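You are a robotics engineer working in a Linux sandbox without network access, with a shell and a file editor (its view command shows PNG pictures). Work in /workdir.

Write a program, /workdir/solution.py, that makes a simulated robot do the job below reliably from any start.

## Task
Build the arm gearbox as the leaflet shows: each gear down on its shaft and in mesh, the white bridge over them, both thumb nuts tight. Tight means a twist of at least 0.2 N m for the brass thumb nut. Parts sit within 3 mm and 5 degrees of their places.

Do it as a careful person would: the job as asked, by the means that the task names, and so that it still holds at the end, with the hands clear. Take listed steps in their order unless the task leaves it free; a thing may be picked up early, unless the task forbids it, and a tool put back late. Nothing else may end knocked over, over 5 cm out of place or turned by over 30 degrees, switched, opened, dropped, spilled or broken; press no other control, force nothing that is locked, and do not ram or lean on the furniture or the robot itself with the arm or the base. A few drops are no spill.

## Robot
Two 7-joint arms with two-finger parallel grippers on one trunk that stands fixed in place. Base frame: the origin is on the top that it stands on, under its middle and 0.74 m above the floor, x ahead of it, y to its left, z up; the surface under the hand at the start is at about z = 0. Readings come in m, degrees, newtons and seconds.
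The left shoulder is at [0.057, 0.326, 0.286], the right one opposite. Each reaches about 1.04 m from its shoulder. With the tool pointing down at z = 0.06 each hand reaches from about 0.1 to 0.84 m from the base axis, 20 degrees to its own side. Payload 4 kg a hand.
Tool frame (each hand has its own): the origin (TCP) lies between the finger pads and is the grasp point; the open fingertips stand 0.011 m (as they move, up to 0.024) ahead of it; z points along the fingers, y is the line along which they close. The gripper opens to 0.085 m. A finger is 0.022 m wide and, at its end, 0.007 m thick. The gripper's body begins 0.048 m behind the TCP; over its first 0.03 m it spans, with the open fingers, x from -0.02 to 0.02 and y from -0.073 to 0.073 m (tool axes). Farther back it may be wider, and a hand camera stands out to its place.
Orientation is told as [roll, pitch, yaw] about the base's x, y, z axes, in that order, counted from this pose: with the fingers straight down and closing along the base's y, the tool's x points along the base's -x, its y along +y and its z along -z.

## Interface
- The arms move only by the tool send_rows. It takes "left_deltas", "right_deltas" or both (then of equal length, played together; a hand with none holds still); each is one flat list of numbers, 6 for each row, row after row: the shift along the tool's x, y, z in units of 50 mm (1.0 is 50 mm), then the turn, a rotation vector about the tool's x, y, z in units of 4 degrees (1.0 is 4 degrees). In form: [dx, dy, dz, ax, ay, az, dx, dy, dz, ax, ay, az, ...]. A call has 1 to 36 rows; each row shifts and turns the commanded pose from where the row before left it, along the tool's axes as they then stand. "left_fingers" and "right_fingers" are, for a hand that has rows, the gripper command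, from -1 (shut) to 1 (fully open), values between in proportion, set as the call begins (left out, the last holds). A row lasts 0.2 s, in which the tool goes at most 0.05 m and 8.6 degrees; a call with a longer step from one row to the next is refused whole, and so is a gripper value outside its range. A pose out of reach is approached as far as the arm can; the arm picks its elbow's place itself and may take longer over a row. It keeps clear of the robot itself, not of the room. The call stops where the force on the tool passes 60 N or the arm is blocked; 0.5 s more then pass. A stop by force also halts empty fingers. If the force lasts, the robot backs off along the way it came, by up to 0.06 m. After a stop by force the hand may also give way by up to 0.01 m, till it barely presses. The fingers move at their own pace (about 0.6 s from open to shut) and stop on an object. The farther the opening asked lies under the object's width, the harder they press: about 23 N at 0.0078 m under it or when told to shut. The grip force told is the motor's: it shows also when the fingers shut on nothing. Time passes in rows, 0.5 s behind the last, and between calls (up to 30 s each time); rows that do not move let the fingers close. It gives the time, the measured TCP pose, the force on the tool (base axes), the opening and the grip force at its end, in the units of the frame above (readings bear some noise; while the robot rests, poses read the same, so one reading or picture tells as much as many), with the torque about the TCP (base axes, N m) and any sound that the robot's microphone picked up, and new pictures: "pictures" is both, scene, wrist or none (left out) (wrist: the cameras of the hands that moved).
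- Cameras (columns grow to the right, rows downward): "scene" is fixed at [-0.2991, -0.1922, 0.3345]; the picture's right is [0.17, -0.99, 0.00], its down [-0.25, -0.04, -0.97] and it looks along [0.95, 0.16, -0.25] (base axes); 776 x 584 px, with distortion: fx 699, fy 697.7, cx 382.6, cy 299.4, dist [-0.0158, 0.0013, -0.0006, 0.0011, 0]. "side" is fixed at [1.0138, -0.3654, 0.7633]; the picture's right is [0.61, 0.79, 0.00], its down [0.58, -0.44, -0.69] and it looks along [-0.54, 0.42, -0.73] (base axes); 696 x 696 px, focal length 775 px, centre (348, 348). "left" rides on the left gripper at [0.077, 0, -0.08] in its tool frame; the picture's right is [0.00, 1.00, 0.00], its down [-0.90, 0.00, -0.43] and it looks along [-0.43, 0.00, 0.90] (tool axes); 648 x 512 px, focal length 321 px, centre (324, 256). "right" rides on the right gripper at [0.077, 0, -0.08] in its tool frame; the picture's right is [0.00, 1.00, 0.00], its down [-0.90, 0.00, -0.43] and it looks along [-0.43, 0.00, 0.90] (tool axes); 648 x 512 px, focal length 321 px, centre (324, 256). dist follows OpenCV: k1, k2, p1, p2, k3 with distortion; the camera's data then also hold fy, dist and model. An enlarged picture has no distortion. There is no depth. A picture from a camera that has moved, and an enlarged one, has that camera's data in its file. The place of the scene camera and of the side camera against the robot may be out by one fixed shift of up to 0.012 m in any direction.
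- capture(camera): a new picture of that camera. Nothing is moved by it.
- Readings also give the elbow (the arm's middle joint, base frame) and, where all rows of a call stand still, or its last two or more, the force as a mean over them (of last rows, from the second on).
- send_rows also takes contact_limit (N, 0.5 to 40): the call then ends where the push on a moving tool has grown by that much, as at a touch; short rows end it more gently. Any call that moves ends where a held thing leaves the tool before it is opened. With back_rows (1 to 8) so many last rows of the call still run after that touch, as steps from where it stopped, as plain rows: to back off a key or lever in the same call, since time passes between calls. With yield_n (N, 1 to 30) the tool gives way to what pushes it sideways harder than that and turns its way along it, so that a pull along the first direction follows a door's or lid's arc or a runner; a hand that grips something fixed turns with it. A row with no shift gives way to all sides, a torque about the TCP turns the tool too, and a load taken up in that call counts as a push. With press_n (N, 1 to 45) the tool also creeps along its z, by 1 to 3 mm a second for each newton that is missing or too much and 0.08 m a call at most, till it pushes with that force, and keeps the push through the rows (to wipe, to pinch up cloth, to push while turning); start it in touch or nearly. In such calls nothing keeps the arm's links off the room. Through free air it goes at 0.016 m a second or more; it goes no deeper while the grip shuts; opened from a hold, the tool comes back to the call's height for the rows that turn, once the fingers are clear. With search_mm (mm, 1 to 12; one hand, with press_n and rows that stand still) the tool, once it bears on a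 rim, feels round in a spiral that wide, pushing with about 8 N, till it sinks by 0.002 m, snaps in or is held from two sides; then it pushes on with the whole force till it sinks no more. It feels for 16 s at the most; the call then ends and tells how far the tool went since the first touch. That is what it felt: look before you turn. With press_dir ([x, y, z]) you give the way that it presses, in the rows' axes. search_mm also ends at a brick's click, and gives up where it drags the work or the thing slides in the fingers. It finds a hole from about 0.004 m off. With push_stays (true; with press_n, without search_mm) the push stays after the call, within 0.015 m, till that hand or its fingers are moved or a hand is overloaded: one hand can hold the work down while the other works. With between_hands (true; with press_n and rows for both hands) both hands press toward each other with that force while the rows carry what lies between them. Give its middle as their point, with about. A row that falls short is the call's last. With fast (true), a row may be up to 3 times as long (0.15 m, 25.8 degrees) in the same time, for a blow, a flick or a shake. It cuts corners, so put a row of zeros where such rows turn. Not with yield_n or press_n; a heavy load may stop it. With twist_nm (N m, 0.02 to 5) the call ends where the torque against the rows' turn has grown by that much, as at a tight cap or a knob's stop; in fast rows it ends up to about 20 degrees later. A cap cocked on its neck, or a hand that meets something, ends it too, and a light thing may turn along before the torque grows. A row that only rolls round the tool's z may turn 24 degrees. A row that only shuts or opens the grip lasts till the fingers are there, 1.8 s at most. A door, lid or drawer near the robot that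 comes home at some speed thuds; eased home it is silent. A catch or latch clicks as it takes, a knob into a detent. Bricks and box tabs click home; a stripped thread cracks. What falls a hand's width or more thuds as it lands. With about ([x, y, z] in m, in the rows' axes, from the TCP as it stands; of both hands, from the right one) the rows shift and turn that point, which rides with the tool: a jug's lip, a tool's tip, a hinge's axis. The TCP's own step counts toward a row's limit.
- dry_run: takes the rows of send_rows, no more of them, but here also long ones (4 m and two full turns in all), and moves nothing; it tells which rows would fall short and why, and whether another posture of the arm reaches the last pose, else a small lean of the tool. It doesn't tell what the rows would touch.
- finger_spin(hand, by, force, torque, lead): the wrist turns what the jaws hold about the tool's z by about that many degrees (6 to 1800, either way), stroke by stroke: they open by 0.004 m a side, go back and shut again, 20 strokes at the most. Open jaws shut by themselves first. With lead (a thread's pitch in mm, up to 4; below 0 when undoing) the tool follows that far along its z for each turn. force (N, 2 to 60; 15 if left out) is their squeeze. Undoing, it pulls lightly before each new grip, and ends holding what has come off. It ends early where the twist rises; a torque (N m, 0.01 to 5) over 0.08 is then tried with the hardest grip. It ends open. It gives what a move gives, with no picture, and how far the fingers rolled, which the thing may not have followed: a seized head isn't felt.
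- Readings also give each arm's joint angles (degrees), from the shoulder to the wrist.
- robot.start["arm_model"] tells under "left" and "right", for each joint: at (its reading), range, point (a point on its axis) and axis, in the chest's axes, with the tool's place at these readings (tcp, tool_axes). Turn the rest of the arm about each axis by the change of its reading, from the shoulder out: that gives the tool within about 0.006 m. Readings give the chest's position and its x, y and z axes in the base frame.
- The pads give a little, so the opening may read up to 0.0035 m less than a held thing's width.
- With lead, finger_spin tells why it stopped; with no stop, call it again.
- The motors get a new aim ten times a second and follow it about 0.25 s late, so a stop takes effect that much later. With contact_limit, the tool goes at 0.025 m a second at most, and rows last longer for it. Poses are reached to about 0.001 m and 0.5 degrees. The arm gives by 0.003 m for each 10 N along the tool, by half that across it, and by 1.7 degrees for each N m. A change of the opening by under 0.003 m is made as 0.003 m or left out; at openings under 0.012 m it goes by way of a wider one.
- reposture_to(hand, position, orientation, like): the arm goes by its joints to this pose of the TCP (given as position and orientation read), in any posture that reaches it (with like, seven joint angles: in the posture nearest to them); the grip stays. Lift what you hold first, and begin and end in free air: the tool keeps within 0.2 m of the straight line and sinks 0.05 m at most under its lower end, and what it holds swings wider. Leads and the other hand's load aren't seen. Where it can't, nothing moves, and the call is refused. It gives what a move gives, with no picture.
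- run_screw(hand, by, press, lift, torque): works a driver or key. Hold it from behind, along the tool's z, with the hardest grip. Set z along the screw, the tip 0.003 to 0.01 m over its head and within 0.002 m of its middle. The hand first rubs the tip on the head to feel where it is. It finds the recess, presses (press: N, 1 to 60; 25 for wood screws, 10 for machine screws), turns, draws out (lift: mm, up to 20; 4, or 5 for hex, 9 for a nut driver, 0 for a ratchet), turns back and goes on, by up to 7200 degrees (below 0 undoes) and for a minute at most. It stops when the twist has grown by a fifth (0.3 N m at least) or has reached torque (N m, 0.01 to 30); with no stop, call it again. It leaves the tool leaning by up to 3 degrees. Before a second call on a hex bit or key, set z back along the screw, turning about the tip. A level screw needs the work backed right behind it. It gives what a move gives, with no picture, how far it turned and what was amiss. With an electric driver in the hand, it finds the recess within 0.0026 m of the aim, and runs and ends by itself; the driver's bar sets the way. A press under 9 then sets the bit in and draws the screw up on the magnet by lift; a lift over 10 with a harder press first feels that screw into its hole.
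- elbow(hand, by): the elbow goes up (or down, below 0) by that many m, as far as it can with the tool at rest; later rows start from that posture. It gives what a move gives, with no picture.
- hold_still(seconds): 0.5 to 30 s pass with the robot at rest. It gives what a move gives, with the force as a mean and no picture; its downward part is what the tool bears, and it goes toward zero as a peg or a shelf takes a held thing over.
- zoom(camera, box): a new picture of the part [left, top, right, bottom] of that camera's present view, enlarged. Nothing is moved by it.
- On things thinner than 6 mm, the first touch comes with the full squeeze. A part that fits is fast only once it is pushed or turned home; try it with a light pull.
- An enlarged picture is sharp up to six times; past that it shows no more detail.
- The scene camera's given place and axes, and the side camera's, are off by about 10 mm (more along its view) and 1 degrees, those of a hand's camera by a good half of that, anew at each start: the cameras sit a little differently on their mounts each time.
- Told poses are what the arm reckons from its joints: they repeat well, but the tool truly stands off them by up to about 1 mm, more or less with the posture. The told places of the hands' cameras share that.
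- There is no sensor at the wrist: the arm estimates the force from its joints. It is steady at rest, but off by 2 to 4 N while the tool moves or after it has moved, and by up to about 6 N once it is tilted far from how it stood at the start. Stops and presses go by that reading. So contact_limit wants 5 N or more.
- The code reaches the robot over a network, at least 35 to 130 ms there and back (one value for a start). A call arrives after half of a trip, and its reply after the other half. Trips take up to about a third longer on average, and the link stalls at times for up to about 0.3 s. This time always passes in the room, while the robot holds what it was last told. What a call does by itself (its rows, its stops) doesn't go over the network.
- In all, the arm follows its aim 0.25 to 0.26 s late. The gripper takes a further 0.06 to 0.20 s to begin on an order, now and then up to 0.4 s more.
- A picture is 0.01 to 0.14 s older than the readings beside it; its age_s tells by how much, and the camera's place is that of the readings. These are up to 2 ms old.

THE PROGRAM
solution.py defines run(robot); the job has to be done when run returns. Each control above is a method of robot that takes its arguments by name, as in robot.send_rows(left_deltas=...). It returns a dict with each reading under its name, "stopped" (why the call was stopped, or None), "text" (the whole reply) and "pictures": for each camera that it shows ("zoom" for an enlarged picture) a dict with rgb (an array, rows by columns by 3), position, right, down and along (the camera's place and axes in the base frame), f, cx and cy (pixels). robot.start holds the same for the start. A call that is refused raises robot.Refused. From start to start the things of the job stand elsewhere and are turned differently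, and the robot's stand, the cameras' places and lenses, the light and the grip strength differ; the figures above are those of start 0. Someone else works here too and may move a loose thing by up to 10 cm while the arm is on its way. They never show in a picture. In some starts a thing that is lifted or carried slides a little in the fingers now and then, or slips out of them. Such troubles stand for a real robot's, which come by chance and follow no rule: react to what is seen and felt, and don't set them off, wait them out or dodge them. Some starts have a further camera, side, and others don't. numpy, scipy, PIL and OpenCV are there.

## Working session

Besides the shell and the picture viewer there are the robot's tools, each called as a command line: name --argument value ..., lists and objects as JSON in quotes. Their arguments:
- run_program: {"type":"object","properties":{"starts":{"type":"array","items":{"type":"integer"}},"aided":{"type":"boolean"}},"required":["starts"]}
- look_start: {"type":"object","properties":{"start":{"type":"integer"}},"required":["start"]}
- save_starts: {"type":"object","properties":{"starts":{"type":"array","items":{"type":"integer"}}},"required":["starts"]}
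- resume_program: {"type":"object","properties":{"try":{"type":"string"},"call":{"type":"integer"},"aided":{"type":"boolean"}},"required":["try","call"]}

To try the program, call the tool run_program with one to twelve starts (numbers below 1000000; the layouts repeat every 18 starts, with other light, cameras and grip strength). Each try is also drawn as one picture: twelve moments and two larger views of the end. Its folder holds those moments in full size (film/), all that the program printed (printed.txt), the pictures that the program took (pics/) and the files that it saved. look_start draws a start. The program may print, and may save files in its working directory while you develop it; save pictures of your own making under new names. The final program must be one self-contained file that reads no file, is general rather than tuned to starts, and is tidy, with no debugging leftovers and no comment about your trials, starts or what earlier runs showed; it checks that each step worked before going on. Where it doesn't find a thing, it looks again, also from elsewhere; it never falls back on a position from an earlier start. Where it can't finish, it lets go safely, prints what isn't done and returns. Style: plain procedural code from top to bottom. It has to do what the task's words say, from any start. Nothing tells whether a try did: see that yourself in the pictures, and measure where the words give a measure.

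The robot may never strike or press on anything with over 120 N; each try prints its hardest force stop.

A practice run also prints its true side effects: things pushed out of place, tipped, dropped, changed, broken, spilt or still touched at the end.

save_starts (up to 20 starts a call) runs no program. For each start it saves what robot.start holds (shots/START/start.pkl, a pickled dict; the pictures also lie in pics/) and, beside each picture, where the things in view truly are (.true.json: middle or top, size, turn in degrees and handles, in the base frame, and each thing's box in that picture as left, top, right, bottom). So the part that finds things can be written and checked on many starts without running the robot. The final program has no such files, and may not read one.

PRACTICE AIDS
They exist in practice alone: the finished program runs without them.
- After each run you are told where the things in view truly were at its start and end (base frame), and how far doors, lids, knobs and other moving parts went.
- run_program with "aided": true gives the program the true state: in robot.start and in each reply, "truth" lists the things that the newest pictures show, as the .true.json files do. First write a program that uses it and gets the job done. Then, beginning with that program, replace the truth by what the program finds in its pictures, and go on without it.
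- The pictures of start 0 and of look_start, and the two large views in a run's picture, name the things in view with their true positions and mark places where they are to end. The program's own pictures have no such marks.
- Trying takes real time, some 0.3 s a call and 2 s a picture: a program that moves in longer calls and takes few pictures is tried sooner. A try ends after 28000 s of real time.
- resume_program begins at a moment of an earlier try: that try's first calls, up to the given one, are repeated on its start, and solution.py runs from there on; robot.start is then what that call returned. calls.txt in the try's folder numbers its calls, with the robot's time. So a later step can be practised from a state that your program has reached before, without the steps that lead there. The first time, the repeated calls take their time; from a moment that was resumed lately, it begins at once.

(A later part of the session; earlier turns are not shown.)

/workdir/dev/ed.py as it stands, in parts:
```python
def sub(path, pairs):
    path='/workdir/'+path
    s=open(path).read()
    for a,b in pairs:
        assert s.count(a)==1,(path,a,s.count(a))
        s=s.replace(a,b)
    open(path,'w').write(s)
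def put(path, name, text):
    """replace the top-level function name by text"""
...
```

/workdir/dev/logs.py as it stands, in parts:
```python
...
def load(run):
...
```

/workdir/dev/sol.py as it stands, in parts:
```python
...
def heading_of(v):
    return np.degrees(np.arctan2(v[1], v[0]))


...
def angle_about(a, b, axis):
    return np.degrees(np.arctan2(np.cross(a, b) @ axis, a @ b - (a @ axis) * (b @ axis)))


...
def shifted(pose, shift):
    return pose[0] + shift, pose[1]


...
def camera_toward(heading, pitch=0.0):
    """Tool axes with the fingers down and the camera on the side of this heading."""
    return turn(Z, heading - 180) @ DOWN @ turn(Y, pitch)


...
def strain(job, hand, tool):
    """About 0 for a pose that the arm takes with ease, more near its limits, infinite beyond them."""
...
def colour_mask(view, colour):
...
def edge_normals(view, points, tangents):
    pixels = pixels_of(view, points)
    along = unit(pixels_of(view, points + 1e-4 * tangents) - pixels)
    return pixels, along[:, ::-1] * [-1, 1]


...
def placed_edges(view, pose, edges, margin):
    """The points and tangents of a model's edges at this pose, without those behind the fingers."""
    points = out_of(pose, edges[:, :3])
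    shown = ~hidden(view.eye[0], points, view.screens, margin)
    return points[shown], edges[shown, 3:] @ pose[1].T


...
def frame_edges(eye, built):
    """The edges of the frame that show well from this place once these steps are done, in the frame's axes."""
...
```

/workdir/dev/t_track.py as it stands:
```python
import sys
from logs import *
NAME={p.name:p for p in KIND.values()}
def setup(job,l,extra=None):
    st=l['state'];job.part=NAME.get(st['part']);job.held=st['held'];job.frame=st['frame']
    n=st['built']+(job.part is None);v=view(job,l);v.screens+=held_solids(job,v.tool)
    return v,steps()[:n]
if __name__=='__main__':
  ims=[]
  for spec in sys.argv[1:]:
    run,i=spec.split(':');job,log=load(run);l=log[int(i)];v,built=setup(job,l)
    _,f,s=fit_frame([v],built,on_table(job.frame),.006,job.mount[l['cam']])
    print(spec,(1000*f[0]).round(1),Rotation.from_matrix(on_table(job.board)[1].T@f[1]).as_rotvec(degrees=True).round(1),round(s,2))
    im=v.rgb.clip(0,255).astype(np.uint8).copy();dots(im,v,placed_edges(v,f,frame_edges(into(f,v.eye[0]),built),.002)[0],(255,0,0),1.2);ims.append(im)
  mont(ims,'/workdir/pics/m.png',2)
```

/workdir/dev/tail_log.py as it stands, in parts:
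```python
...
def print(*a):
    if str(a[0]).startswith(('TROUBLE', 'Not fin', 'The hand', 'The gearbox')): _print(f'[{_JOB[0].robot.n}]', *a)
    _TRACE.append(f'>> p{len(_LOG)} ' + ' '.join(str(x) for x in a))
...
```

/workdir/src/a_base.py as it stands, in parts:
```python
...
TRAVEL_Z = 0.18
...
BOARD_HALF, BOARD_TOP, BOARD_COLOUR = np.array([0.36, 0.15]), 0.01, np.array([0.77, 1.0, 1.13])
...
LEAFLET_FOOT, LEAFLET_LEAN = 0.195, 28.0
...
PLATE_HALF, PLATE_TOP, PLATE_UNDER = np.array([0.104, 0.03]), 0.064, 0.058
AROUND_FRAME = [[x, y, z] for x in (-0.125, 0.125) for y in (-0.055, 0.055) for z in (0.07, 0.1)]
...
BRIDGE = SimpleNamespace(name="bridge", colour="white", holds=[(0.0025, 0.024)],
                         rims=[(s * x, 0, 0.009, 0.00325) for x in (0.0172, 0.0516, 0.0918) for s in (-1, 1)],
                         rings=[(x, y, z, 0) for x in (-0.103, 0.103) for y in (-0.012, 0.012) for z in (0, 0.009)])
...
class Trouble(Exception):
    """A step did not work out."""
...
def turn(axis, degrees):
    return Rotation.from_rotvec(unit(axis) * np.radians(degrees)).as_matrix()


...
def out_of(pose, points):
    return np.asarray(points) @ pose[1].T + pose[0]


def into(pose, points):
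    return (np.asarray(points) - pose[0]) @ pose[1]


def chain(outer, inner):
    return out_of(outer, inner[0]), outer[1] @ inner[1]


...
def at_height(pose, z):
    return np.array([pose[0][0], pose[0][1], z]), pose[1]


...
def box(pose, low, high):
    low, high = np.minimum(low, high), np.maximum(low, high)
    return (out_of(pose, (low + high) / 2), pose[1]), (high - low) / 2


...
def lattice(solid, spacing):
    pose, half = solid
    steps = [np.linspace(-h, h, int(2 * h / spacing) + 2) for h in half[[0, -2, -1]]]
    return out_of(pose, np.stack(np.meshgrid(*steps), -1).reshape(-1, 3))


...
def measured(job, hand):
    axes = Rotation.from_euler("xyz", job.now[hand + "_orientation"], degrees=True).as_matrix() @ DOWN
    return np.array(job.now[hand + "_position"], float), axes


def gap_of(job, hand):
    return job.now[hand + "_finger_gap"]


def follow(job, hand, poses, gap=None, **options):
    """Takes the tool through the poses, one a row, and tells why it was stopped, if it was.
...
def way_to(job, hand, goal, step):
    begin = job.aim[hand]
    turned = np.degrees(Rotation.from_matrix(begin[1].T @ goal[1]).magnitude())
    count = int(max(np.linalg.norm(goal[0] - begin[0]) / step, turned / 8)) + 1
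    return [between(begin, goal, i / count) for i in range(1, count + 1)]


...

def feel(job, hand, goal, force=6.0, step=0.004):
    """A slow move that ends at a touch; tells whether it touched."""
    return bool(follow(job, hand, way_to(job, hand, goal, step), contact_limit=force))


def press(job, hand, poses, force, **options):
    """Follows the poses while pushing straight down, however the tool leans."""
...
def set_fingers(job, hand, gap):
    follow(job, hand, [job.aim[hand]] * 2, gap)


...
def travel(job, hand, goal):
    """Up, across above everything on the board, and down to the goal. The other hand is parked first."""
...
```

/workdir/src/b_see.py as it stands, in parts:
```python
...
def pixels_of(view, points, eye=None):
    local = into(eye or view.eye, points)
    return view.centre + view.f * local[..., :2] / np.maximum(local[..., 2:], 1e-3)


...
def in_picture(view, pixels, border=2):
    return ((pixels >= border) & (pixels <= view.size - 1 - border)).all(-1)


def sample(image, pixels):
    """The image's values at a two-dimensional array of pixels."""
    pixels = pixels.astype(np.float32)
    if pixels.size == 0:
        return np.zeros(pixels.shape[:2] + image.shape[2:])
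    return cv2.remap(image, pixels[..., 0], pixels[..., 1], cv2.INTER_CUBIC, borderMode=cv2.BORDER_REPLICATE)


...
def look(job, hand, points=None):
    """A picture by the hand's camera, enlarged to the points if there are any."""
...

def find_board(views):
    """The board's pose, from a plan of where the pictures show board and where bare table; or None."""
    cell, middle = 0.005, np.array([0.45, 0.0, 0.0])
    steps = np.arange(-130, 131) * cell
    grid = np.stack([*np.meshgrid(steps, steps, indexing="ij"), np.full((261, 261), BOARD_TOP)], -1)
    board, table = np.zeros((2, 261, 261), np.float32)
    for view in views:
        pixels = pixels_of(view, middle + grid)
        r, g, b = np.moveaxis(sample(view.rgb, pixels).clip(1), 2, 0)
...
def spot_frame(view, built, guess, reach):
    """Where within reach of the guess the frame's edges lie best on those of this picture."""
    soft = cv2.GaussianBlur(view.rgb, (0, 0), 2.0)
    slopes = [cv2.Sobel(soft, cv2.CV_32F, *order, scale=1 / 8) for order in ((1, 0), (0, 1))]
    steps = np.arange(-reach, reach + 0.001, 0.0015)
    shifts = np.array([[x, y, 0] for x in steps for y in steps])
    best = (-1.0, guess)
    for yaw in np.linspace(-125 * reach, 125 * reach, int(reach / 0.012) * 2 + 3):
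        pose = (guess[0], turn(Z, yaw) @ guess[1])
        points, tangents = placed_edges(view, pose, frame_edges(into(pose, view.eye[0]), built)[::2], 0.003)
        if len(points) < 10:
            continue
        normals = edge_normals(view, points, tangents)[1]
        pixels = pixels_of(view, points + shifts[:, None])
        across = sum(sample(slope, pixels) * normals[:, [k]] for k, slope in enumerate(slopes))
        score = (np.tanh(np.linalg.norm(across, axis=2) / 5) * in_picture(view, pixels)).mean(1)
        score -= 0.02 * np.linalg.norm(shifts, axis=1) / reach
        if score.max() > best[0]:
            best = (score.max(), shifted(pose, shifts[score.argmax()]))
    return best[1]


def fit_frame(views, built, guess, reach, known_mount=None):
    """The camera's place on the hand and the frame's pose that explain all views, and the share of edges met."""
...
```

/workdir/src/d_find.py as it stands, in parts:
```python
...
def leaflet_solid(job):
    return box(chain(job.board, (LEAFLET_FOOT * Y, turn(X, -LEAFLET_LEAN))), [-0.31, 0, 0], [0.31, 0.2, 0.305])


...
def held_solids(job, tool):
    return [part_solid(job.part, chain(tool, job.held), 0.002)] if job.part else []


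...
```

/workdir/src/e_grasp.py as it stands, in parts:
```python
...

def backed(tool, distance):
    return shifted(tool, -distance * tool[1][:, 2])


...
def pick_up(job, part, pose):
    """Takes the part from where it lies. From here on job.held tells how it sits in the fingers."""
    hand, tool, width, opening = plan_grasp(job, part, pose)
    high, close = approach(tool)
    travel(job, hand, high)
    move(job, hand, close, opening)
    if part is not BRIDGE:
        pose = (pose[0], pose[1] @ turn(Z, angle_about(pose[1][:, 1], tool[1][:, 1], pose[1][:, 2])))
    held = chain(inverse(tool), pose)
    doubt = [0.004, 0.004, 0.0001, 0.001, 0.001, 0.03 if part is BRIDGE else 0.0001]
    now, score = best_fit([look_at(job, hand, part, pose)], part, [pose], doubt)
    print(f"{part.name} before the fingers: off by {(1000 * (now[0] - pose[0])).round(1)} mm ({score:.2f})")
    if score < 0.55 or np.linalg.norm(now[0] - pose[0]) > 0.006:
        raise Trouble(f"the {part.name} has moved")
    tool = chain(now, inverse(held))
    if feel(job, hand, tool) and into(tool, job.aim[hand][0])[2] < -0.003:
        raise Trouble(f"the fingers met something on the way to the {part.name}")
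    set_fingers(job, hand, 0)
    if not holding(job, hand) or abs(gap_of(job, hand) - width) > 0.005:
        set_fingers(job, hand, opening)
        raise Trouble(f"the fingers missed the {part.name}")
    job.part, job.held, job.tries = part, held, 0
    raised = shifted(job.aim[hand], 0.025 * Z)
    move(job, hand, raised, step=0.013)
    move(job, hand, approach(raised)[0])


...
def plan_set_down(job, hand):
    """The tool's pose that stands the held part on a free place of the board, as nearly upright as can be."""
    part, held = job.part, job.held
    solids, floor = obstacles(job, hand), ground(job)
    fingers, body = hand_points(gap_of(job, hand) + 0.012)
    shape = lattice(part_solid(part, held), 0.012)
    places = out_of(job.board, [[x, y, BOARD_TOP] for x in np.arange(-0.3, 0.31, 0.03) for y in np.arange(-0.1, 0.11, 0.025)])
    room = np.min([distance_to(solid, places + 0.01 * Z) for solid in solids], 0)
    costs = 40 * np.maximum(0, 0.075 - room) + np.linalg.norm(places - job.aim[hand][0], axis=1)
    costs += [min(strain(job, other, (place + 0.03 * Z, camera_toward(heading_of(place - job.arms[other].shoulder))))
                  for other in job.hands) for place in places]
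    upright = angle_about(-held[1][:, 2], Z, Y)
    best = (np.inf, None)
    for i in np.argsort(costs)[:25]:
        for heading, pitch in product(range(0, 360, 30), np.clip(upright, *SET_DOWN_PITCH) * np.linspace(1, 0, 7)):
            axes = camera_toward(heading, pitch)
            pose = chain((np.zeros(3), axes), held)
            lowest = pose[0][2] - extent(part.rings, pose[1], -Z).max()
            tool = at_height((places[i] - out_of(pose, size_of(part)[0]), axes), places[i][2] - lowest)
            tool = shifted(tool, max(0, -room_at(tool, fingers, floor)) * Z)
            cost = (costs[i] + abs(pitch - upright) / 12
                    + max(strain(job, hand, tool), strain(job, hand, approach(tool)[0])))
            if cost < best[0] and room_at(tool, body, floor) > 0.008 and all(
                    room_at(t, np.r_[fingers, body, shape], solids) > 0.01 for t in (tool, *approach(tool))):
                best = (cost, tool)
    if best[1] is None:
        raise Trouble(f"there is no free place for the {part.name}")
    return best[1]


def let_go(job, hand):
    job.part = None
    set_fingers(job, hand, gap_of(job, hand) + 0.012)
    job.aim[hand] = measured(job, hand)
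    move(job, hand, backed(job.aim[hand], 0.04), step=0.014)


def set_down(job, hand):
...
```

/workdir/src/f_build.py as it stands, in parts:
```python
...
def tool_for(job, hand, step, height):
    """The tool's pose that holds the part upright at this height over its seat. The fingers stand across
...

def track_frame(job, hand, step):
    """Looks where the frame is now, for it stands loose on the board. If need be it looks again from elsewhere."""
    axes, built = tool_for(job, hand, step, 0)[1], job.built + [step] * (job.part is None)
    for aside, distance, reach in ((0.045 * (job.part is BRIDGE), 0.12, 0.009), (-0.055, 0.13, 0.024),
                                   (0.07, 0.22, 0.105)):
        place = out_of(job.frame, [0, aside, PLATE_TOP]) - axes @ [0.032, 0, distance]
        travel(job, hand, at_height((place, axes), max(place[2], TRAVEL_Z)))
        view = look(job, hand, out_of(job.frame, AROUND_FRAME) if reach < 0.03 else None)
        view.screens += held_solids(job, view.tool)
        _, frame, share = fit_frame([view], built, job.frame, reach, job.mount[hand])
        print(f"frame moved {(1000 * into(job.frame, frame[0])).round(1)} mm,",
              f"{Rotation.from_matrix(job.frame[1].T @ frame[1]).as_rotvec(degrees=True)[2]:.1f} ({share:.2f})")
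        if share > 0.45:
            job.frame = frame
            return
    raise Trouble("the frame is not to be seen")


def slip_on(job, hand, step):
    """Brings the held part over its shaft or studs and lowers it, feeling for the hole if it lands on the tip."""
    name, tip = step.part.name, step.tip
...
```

```bash
cd /workdir/dev && cat > /tmp/e1.py <<'EOF'
import sys; sys.path.insert(0,'/workdir/dev')
from ed import *
put('src/b_see.py','find_board','''
def leaflet_pose(board):
    return chain(board, (LEAFLET_FOOT * Y, turn(X, -LEAFLET_LEAN)))


def ink_share(view, board):
    """How much print on white paper shows where the leaflet would stand by this board."""
    grey = view.rgb.min(2)
    paper = cv2.morphologyEx(grey, cv2.MORPH_CLOSE, np.ones((9, 9), np.uint8))
    pixels = pixels_of(view, lattice(box(leaflet_pose(board), [-0.15, 0, 0.03], [0.15, 0, 0.27]), 0.006))
    return (sample(np.float32((paper > 110) & (grey < 0.8 * paper)), pixels[None]) * in_picture(view, pixels)).mean()


def find_board(views):
    """The board's pose, from a plan of where the pictures show board and where bare table; or None."""
    cell, middle = 0.005, np.array([0.45, 0.0, 0.0])
    steps = np.arange(-130, 131) * cell
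    grid = np.stack([*np.meshgrid(steps, steps, indexing="ij"), np.full((261, 261), BOARD_TOP)], -1)
    plan = np.zeros((261, 261), np.float32)
    for view in views:
        pixels = pixels_of(view, middle + grid)
        r, g, b = np.moveaxis(sample(view.rgb, pixels).clip(1), 2, 0)
        blueness = np.where((r < 0.92 * g) & (r > 0.6 * g) & (g > 45) & in_picture(view, pixels), np.log(b / g), 9)
        # The board is bluer than the table by a known step, whatever the camera's colour cast.
        split = max(np.arange(-0.06, 0.125, 0.01),
                    key=lambda s: sum(np.sqrt((np.abs(blueness - s - step) < 0.03).sum()) for step in (-0.08, 0.08)))
        plan += np.abs(blueness - split - 0.11) < 0.09
        plan -= np.abs(blueness - split + 0.11) < 0.09
    window = [int(2 * half / cell) | 1 for half in BOARD_HALF[::-1]]
    best, found = 0.08, []
    for yaw in range(0, 180, 2):
        axes = turn(Z, yaw)
        area = cv2.boxFilter(sample(plan, (grid @ axes.T)[..., 1::-1] / cell + 130), -1, window, normalize=False)
        i, j = np.unravel_index(area.argmax(), area.shape)
        if area[i, j] * cell ** 2 > best:
            best = area[i, j] * cell ** 2
            found = [(middle + axes @ [steps[i], steps[j], 0], turn(Z, yaw + flip)) for flip in (0, 180)]
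    return max(found, key=lambda board: sum(ink_share(view, board) for view in views), default=None)
''')
sub('src/d_find.py',[('chain(job.board, (LEAFLET_FOOT * Y, turn(X, -LEAFLET_LEAN)))','leaflet_pose(job.board)')])
put('src/a_base.py','feel','''
def feel(job, hand, goal, force=6.0, step=0.004):
    """A slow move that ends at a touch; tells whether it touched."""
    follow(job, hand, way_to(job, hand, goal, step), contact_limit=force)
    return bool(job.now["stopped"])
''')
put('src/e_grasp.py','let_go','''
def let_go(job, hand):
    job.part = None
    set_fingers(job, hand, gap_of(job, hand) + 0.012)
    follow(job, hand, way_to(job, hand, backed(job.aim[hand], 0.04), 0.014))
    job.aim[hand] = measured(job, hand)
''')
sub('src/e_grasp.py',[('''    if feel(job, hand, tool) and into(tool, job.aim[hand][0])[2] < -0.003:''','''    feel(job, hand, tool)
    if into(tool, job.aim[hand][0])[2] < -0.003:''')])
put('src/f_build.py','track_frame','''
def track_frame(job, hand, step):
    """Looks where the frame is now, for it stands loose on the board. A second view has to confirm a shift."""
    axes, built = tool_for(job, hand, step, 0)[1], job.built + [step] * (job.part is None)
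    for aside, distance, reach in 2 * ((0.045 * (job.part is BRIDGE), 0.12, 0.009), (-0.055, 0.13, 0.024),
                                       (0.07, 0.22, 0.105)):
        place = out_of(job.frame, [0, aside, PLATE_TOP]) - axes @ [0.032, 0, distance]
        travel(job, hand, at_height((place, axes), max(place[2], TRAVEL_Z)))
        view = look(job, hand, out_of(job.frame, AROUND_FRAME) if reach < 0.03 else None)
        view.screens += held_solids(job, view.tool)
        _, frame, share = max((fit_frame([view], built, job.frame, within, job.mount[hand]) for within in (0, reach)),
                              key=lambda fit: fit[2])
        print(f"frame moved {(1000 * into(job.frame, frame[0])).round(1)} mm,",
              f"{Rotation.from_matrix(job.frame[1].T @ frame[1]).as_rotvec(degrees=True)[2]:.1f} ({share:.2f})")
        if share > 0.42:
            shift, job.frame = frame[0] - job.frame[0], frame
            if np.linalg.norm(shift) < 0.002:
                return
    raise Trouble("the frame is not to be seen")
''')
EOF
python3 /tmp/e1.py && sh ../mk.sh && python3 t_board.py | awk '{printf "%s; ", $0}' | sed 's/\.0//g; s/ 4 / /g; s/[][()]//g'; python3 - <<'EOF'
from t_track import *
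import re
for run in ('023_start0','023_start5','023_start6','023_start8'):
    job,log=load(run)
    for m in re.findall(r'p(\d+) frame moved \[(.*?)\] mm, (\S+) \((.*?)\)',open(f'/workdir/runs/{run}/trace.txt').read()):
        if float(m[3])<.5:
            l=log[int(m[0])-1];v,built=setup(job,l)
            print(run,m,[((1000*into(job.frame,f[0])).round(1).tolist(),round(s,2)) for r in (0,.003,.009,.024) for _,f,s in [fit_frame([v],built,job.frame,r,job.mount[l['cam']])]])
EOF
```

```text
0 -5, 0, 0, -35, 0, 0; 1 -5, 5, 0, 0, 20, 0; 2 -5, -10, 0, -5, -30, 0; 3 0, 5, 0, 0, -5, 0; 4 10, 0, 0, 15, 5, 0; 5 0, 0, 0, -5, 0, 0; 6 -0, 0, 0, -0, 10, 0; 7 -5, 5, 0, -10, 10, 0; 8 0, 5, 0, 5, 5, 0; 9 -0, 10, 0, -0, 15, 0; 10 -15, 0, 0, -15, 0, 0; 11 -5, 0, 0, -5, 0, 0; 12 -4, 9, -2, -10, 5, 0; 13 -5, 0, 0, -5, -5, 0; 14 0, 5, 0, 5, 0, 0; 15 -0, -5, 0, -9, -4, 2; 16 -5, 0, 0, -5, 0, 0; 17 -5, 0, 0, -15, 5, 0; 18 0, 0, 0, 5, 0, 0; 19 -5, -15, 0, 5, -10, 0; 22 -5, 5, 0, 0, 0, 0; 23 10, 0, 0, 15, 0, 0; 28 15, 5, 0, 15, 5, 0; 29 5, -5, 0, -5, -5, 0; 30 0, 0, 0, -5, 0, 0; 36 5, 5, 0, 10, 5, 0; 37 0, -10, 0, -5, -10, 0; 39 -5, 5, 0, -10, 20, 0; 40 0, -10, 0, -5, -5, 0; 41 5, 5, 0, 15, 10, 0; 46 -10, 10, 0, -5, 3, 2; 47 -5, 5, 0, 5, 5, 0; 54 -15, -5, 0, -20, 0, 0; 55 0, -5, 0, -10, -10, 0; 57 -5, -15, 0, 8, -10, 2; 58 -10, 0, 0, -10, 5, 0; 59 0, 10, 0, 15, 7, -2; 60 -5, -5, 0, -5, -5, 0; 64 0, 5, 0, 5, 10, 0; 65 10, 0, 0, 10, 0, 0; 72 5, -5, 0, -5, 0, 0; 76 -5, -5, 0, -25, -5, 0; 77 -5, 0, 0, 5, -5, 0; 82 0, -5, 0, 0, -5, 0; 83 0, 0, 0, 5, 0, 0; 101 0, 10, 0, 20, 10, 0; 118 5, 0, 0, 0, 0, 0; 139 -0, 0, 0, -5, 0, 0; 150 15, -10, 0, 15, -10, 0; 173 10, 10, 0, 5, 10, 0; 023_start0 ('35', '-9.7  0.9  0. ', '-0.6', '0.41') [([-0.1, -0.1, 0.0], np.float64(0.59)), ([-0.1, -0.1, 0.0], np.float64(0.59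)), ([-9.7, -0.2, 0.0], np.float64(0.44)), ([-9.7, -0.2, 0.0], np.float64(0.44))]
023_start0 ('46', '-10.4   3.1   0. ', '-2.3', '0.31') [([0.1, -0.5, 0.0], np.float64(0.69)), ([0.1, -0.5, 0.0], np.float64(0.67)), ([-10.4, 3.1, 0.0], np.float64(0.31)), ([-21.7, 24.5, 0.0], np.float64(0.15))]
023_start5 ('45', '-9.1  1.4  0. ', '-0.6', '0.38') [([0.1, 0.1, 0.0], np.float64(0.62)), ([-2.9, 0.2, 0.0], np.float64(0.34)), ([-9.1, 1.4, 0.0], np.float64(0.38)), ([-5.0, 0.2, 0.0], np.float64(0.46))]
023_start6 ('47', '-5.5  0.1  0. ', '0.0', '0.45') [([-0.0, 0.2, 0.0], np.float64(0.61)), ([0.0, 0.2, 0.0], np.float64(0.62)), ([-5.5, 0.1, 0.0], np.float64(0.46)), ([-7.2, 0.2, 0.0], np.float64(0.45))]
023_start6 ('58', '-8.1 -0.3  0. ', '0.0', '0.42') [([0.2, -0.4, 0.0], np.float64(0.7)), ([0.2, -0.3, 0.0], np.float64(0.7)), ([-8.0, -0.3, 0.0], np.float64(0.44)), ([-8.0, -0.3, 0.0], np.float64(0.44))]
023_start8 ('37', '7.  0.3 0. ', '-0.2', '0.32') [([-0.2, 0.3, 0.0], np.float64(0.68)), ([-0.2, 0.3, 0.0], np.float64(0.69)), ([6.9, 0.3, 0.0], np.float64(0.33)), ([23.7, 0.1, 0.0], np.float64(0.34))]
023_start8 ('68', '0.  0.9 0. ', '-0.2', '0.44') [([0.0, 0.9, 0.0], np.float64(0.49)), ([-0.0, 1.0, 0.0], np.float64(0.44)), ([-0.0, 1.0, 0.0], np.float64(0.44)), ([12.4, 22.4, 0.0], np.float64(0.03))]/workdir/dev/sol.py:584: RuntimeWarning: invalid value encountered in divide
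  score -= 0.02 * np.linalg.norm(shifts, axis=1) / reach
```

```bash
cd /workdir/dev && cat > t_spot.py <<'EOF'
from t_track import *
import sol,time
def make(var):
  def spot(view, built, guess, reach):
    soft = cv2.GaussianBlur(view.rgb, (0, 0), var.get('blur',2.0))
    slopes = [cv2.Sobel(soft, cv2.CV_32F, *order, scale=1 / 8) for order in ((1, 0), (0, 1))]
    steps = np.arange(-reach, reach + 0.001, var.get('step',0.0015))
    shifts = np.array([[x, y, 0] for x in steps for y in steps])
    best = (-1.0, guess)
    k0=var.get('k',5)
    cols=[(s,np.float32(colour_mask(view,s.part.colour))) for s in built if s.part is not BRIDGE]
    anyc=np.float32(sum(colour_mask(view,c) for c in ('orange','blue','green','yellow'))>0)
    for yaw in np.linspace(-125 * reach, 125 * reach, int(reach / 0.012) * 2 + 3):
        pose = (guess[0], turn(Z, yaw) @ guess[1])
        points, tangents = placed_edges(view, pose, frame_edges(into(pose, view.eye[0]), built)[::2], 0.003)
        if len(points) < 10: continue
        normals = edge_normals(view, points, tangents)[1]
        pixels = pixels_of(view, points + shifts[:, None])
        gx,gy=[sample(slope, pixels) for slope in slopes]
        across=np.linalg.norm(gx*normals[:,[0]]+gy*normals[:,[1]],axis=2);along=np.linalg.norm(gx*normals[:,[1]]-gy*normals[:,[0]],axis=2)
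        s=np.tanh(across/k0)-var.get('along',0)*np.tanh(along/k0)
        if var.get('any'): s=s-var['any']*sample(anyc,pixels)
        score = (s* in_picture(view, pixels)).mean(1)
        score -= 0.02 * np.linalg.norm(shifts, axis=1) / reach
        if score.max() > best[0]: best = (score.max(), shifted(pose, shifts[score.argmax()]))
    return best[1]
  return spot
if __name__=='__main__':
  cases=[]
  rng=np.random.default_rng(0)
  for run in ('023_start0','023_start5','023_start6','023_start8','023_start9','023_start4'):
    job,log=load(run)
    for l in [l for l in log if l['tag']=='track_frame'][:14]:
        v,built=setup(job,l);f=job.frame
        cases.append((run,len(built),job.part is not None,v,built,f,(f[0]+np.r_[rng.uniform(-.015,.015,2),0],turn(Z,rng.uniform(-2,2))@f[1])))
  for var in eval(sys.argv[1]):
    sp=make(var);t=time.time();bad=[]
    for run,n,h,v,built,f,g in cases:
        e=np.linalg.norm(sp(v,built,g,.024)[0]-f[0])
        if e>.0025: bad.append(f"{run[-1]}:{n}{'h'*h}={1000*e:.0f}")
    print(var,len(bad),'/',len(cases),round(time.time()-t),' '.join(bad))
EOF
python3 t_spot.py "[{}, dict(along=1), dict(along=1,any=1), dict(along=1,any=1,k=2),dict(along=1,any=.5,k=2,blur=1.2),dict(along=1,k=2,blur=1.2)]"
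```

```text
{} 23 / 84 17 0:1h=34 0:2h=12 0:2h=34 0:3h=35 5:1h=44 5:3h=9 6:0h=31 6:1h=35 6:2h=38 6:3=5 6:3h=37 8:1h=22 8:2h=29 8:3h=34 8:4h=38 8:4h=36 9:1h=7 9:2h=42 9:3h=37 9:4h=38 4:0h=34 4:2h=35 4:4h=40
{'along': 1} 6 / 84 17 5:0h=3 6:1h=34 6:3=5 6:3h=27 9:0h=3 9:2h=10
{'along': 1, 'any': 1} 6 / 84 18 5:0h=3 6:1h=34 6:3=5 6:3h=27 6:4h=30 9:0h=3
{'along': 1, 'any': 1, 'k': 2} 16 / 84 18 0:1h=4 0:3h=31 5:3h=3 6:0h=9 6:1h=32 6:3=5 6:3h=27 6:4h=30 6:5=3 8:4h=20 8:4h=21 9:2h=25 9:3h=33 9:4h=19 9:6=3 4:4h=26
{'along': 1, 'any': 0.5, 'k': 2, 'blur': 1.2} 13 / 84 19 0:3h=31 5:3h=3 6:0h=9 6:1h=32 6:3=5 6:3h=48 6:4h=22 6:5=3 8:4h=21 9:0h=3 9:2h=23 9:3h=34 9:4h=22
{'along': 1, 'k': 2, 'blur': 1.2} 19 / 84 22 0:3h=7 5:3h=3 6:0h=9 6:1h=32 6:3=5 6:3h=48 6:4h=16 6:5=3 8:2h=3 8:4h=25 8:4h=22 9:0h=3 9:1h=3 9:2h=23 9:3h=10 9:4=3 9:4h=19 4:2h=28 4:4h=17
```

```bash
cd /workdir/dev && sed -i 's/on_table(job.frame),.006/job.frame,.003/; s/on_table(job.board)/job.board/' t_track.py && python3 t_track.py 023_start6:46 023_start6:57 023_start8:36 023_start8:67
```

```text
023_start6:46 [270.4 -79.9   0. ] [0.  0.  0.5] 0.62
023_start6:57 [270.1 -79.8   0. ] [0.  0.  0.7] 0.7
023_start8:36 [320.2  20.    0. ] [0.  0.  0.1] 0.69
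023_start8:67 [320.3  20.2   0. ] [ 0.   0.  -0.3] 0.44
```

View /workdir/pics/m.png

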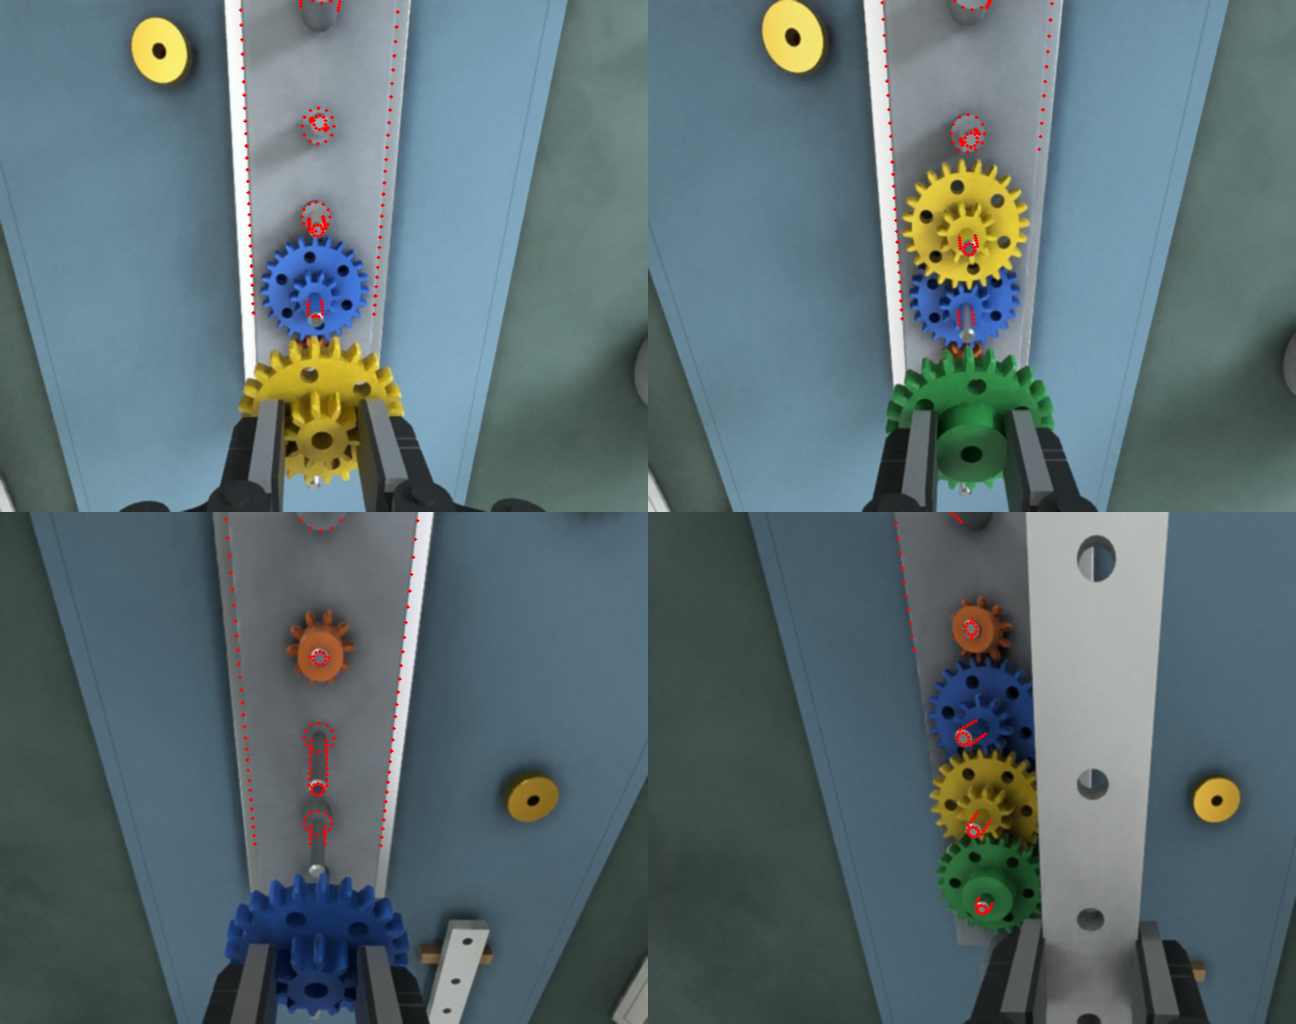

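```bash
cd /workdir/dev && cat > /tmp/e1.py <<'EOF'
import sys; sys.path.insert(0,'/workdir/dev')
from ed import *
sub('src/b_see.py',[('''        across = sum(sample(slope, pixels) * normals[:, [k]] for k, slope in enumerate(slopes))
        score = (np.tanh(np.linalg.norm(across, axis=2) / 5) * in_picture(view, pixels)).mean(1)
        score -= 0.02 * np.linalg.norm(shifts, axis=1) / reach
''','''        right, down = (sample(slope, pixels) for slope in slopes)
        across, along = (np.tanh(np.linalg.norm(right * way[:, :1] + down * way[:, 1:], axis=2) / 5)
                         for way in (normals, normals[:, ::-1] * [-1, 1]))
        score = ((across - along) * in_picture(view, pixels)).mean(1) - 0.2 * np.linalg.norm(shifts, axis=1)
''')])
put('src/f_build.py','track_frame','''
def track_frame(job, hand, built):
    """Looks where the frame is now, for it stands loose on the board. A second view has to confirm a shift."""
    pitch = upright_pitch(job.held) if job.part else 0
    for offset, reach in 2 * (([0.04, 0, 0.12], 0.012), ([0.02, 0.04, 0.13], 0.03), ([0.03, -0.03, 0.22], 0.105)):
        turns = [camera_toward(heading_of(side * job.frame[1][:, 1]), pitch) for side in (-1, 1)]
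        tools = [(job.frame[0] + PLATE_TOP * Z - axes @ offset, axes) for axes in turns]
        travel(job, hand, min((at_height(tool, max(tool[0][2], TRAVEL_Z)) for tool in tools),
                              key=lambda tool: strain(job, hand, tool)))
        view = look(job, hand, out_of(job.frame, AROUND_FRAME) if reach < 0.02 else None)
        view.screens += held_solids(job, view.tool)
        _, frame, share = max((fit_frame([view], built, job.frame, within, job.mount[hand]) for within in (0, reach)),
                              key=lambda fit: fit[2])
        print(f"frame moved {(1000 * into(job.frame, frame[0])).round(1)} mm,",
              f"{Rotation.from_matrix(job.frame[1].T @ frame[1]).as_rotvec(degrees=True)[2]:.1f} ({share:.2f})")
        if share > 0.42:
            shift, job.frame = frame[0] - job.frame[0], frame
            if np.linalg.norm(shift) < 0.002:
                return
    raise Trouble("the frame is not to be seen")
''')
s=open('/workdir/src/f_build.py').read()
s=s.replace('''    track_frame(job, hand, step)
    travel(job, hand, tool_for(job, hand, step, step.tip + 0.03))''','''    track_frame(job, hand, job.built + [step])
    travel(job, hand, tool_for(job, hand, step, step.tip + 0.03))''').replace('track_frame(job, hand, step)','track_frame(job, hand, job.built)')
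open('/workdir/src/f_build.py','w').write(s)
sub('src/e_grasp.py',[('upright = angle_about(-held[1][:, 2], Z, Y)','upright = upright_pitch(held)'),
('def backed(','''def upright_pitch(held):
    """The tool's pitch at which a part so held stands upright."""
    return angle_about(-held[1][:, 2], Z, Y)


def backed(''')])
EOF
python3 /tmp/e1.py && sh ../mk.sh && cat > stats.py <<'EOF'
import re,glob,sys,numpy as np
for f in sorted(glob.glob(f'/workdir/runs/{sys.argv[1]}*/trace.txt')):
    t=open(f).read()
    fm=np.array([(np.hypot(*[float(x) for x in m[0].split()[:2]]),float(m[1]),float(m[2])) for m in re.findall(r'frame moved \[(.*?)\] mm, (\S+) \((.*?)\)',t)]).reshape(-1,3)
    o=[f.split('/')[-2],'cal',*re.findall(r'(\d+)% of',t),'track',len(fm),' '.join(f'{a:.1f}/{b:.1f}/{c*100:.0f}' for a,b,c in fm if a>1.2 or c<.55)]
    for tag,pat,lim in (('insp','inspected',.7),('hand','in the fingers',.8),('pre','before the',.8),('exam',r'at \[',.85)):
        x=[f"p{m[0]}{m[1][:2]}{m[2][2:]}" for m in re.findall(r'p(\d+) (\w+)[ \w]* '+pat+r'.*\((\S*?)\)\n',t) if float(m[2])<lim]
        if x: o+=[tag,*x]
    o+=['search',*[','.join(f'{1000*v:.0f}' for v in eval(m)) for m in re.findall(r'first touch: (\[.*?\])',t)]]
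    o+=['spin',*[m[0][:-2]+'S'*('stopped' in m[1]) for m in re.findall(r"fingers rolled: (.*?)'(.*)\]",t)]]
    o+=['pull',','.join((re.search(r'stopped in row (\d+)',l) or [0,'-'])[1] for l in t.split('\n') if 'twist_nm' in l),*re.findall(r"twist_nm.*gap \S+ (\S+)",t)[:1]]
    o+=sorted(set(re.findall(r"'(sound[^']*|[^']*(?:crack|thud|click)[^']*)'",t)))
    print(*o)
EOF
```

```text
(no output)
```

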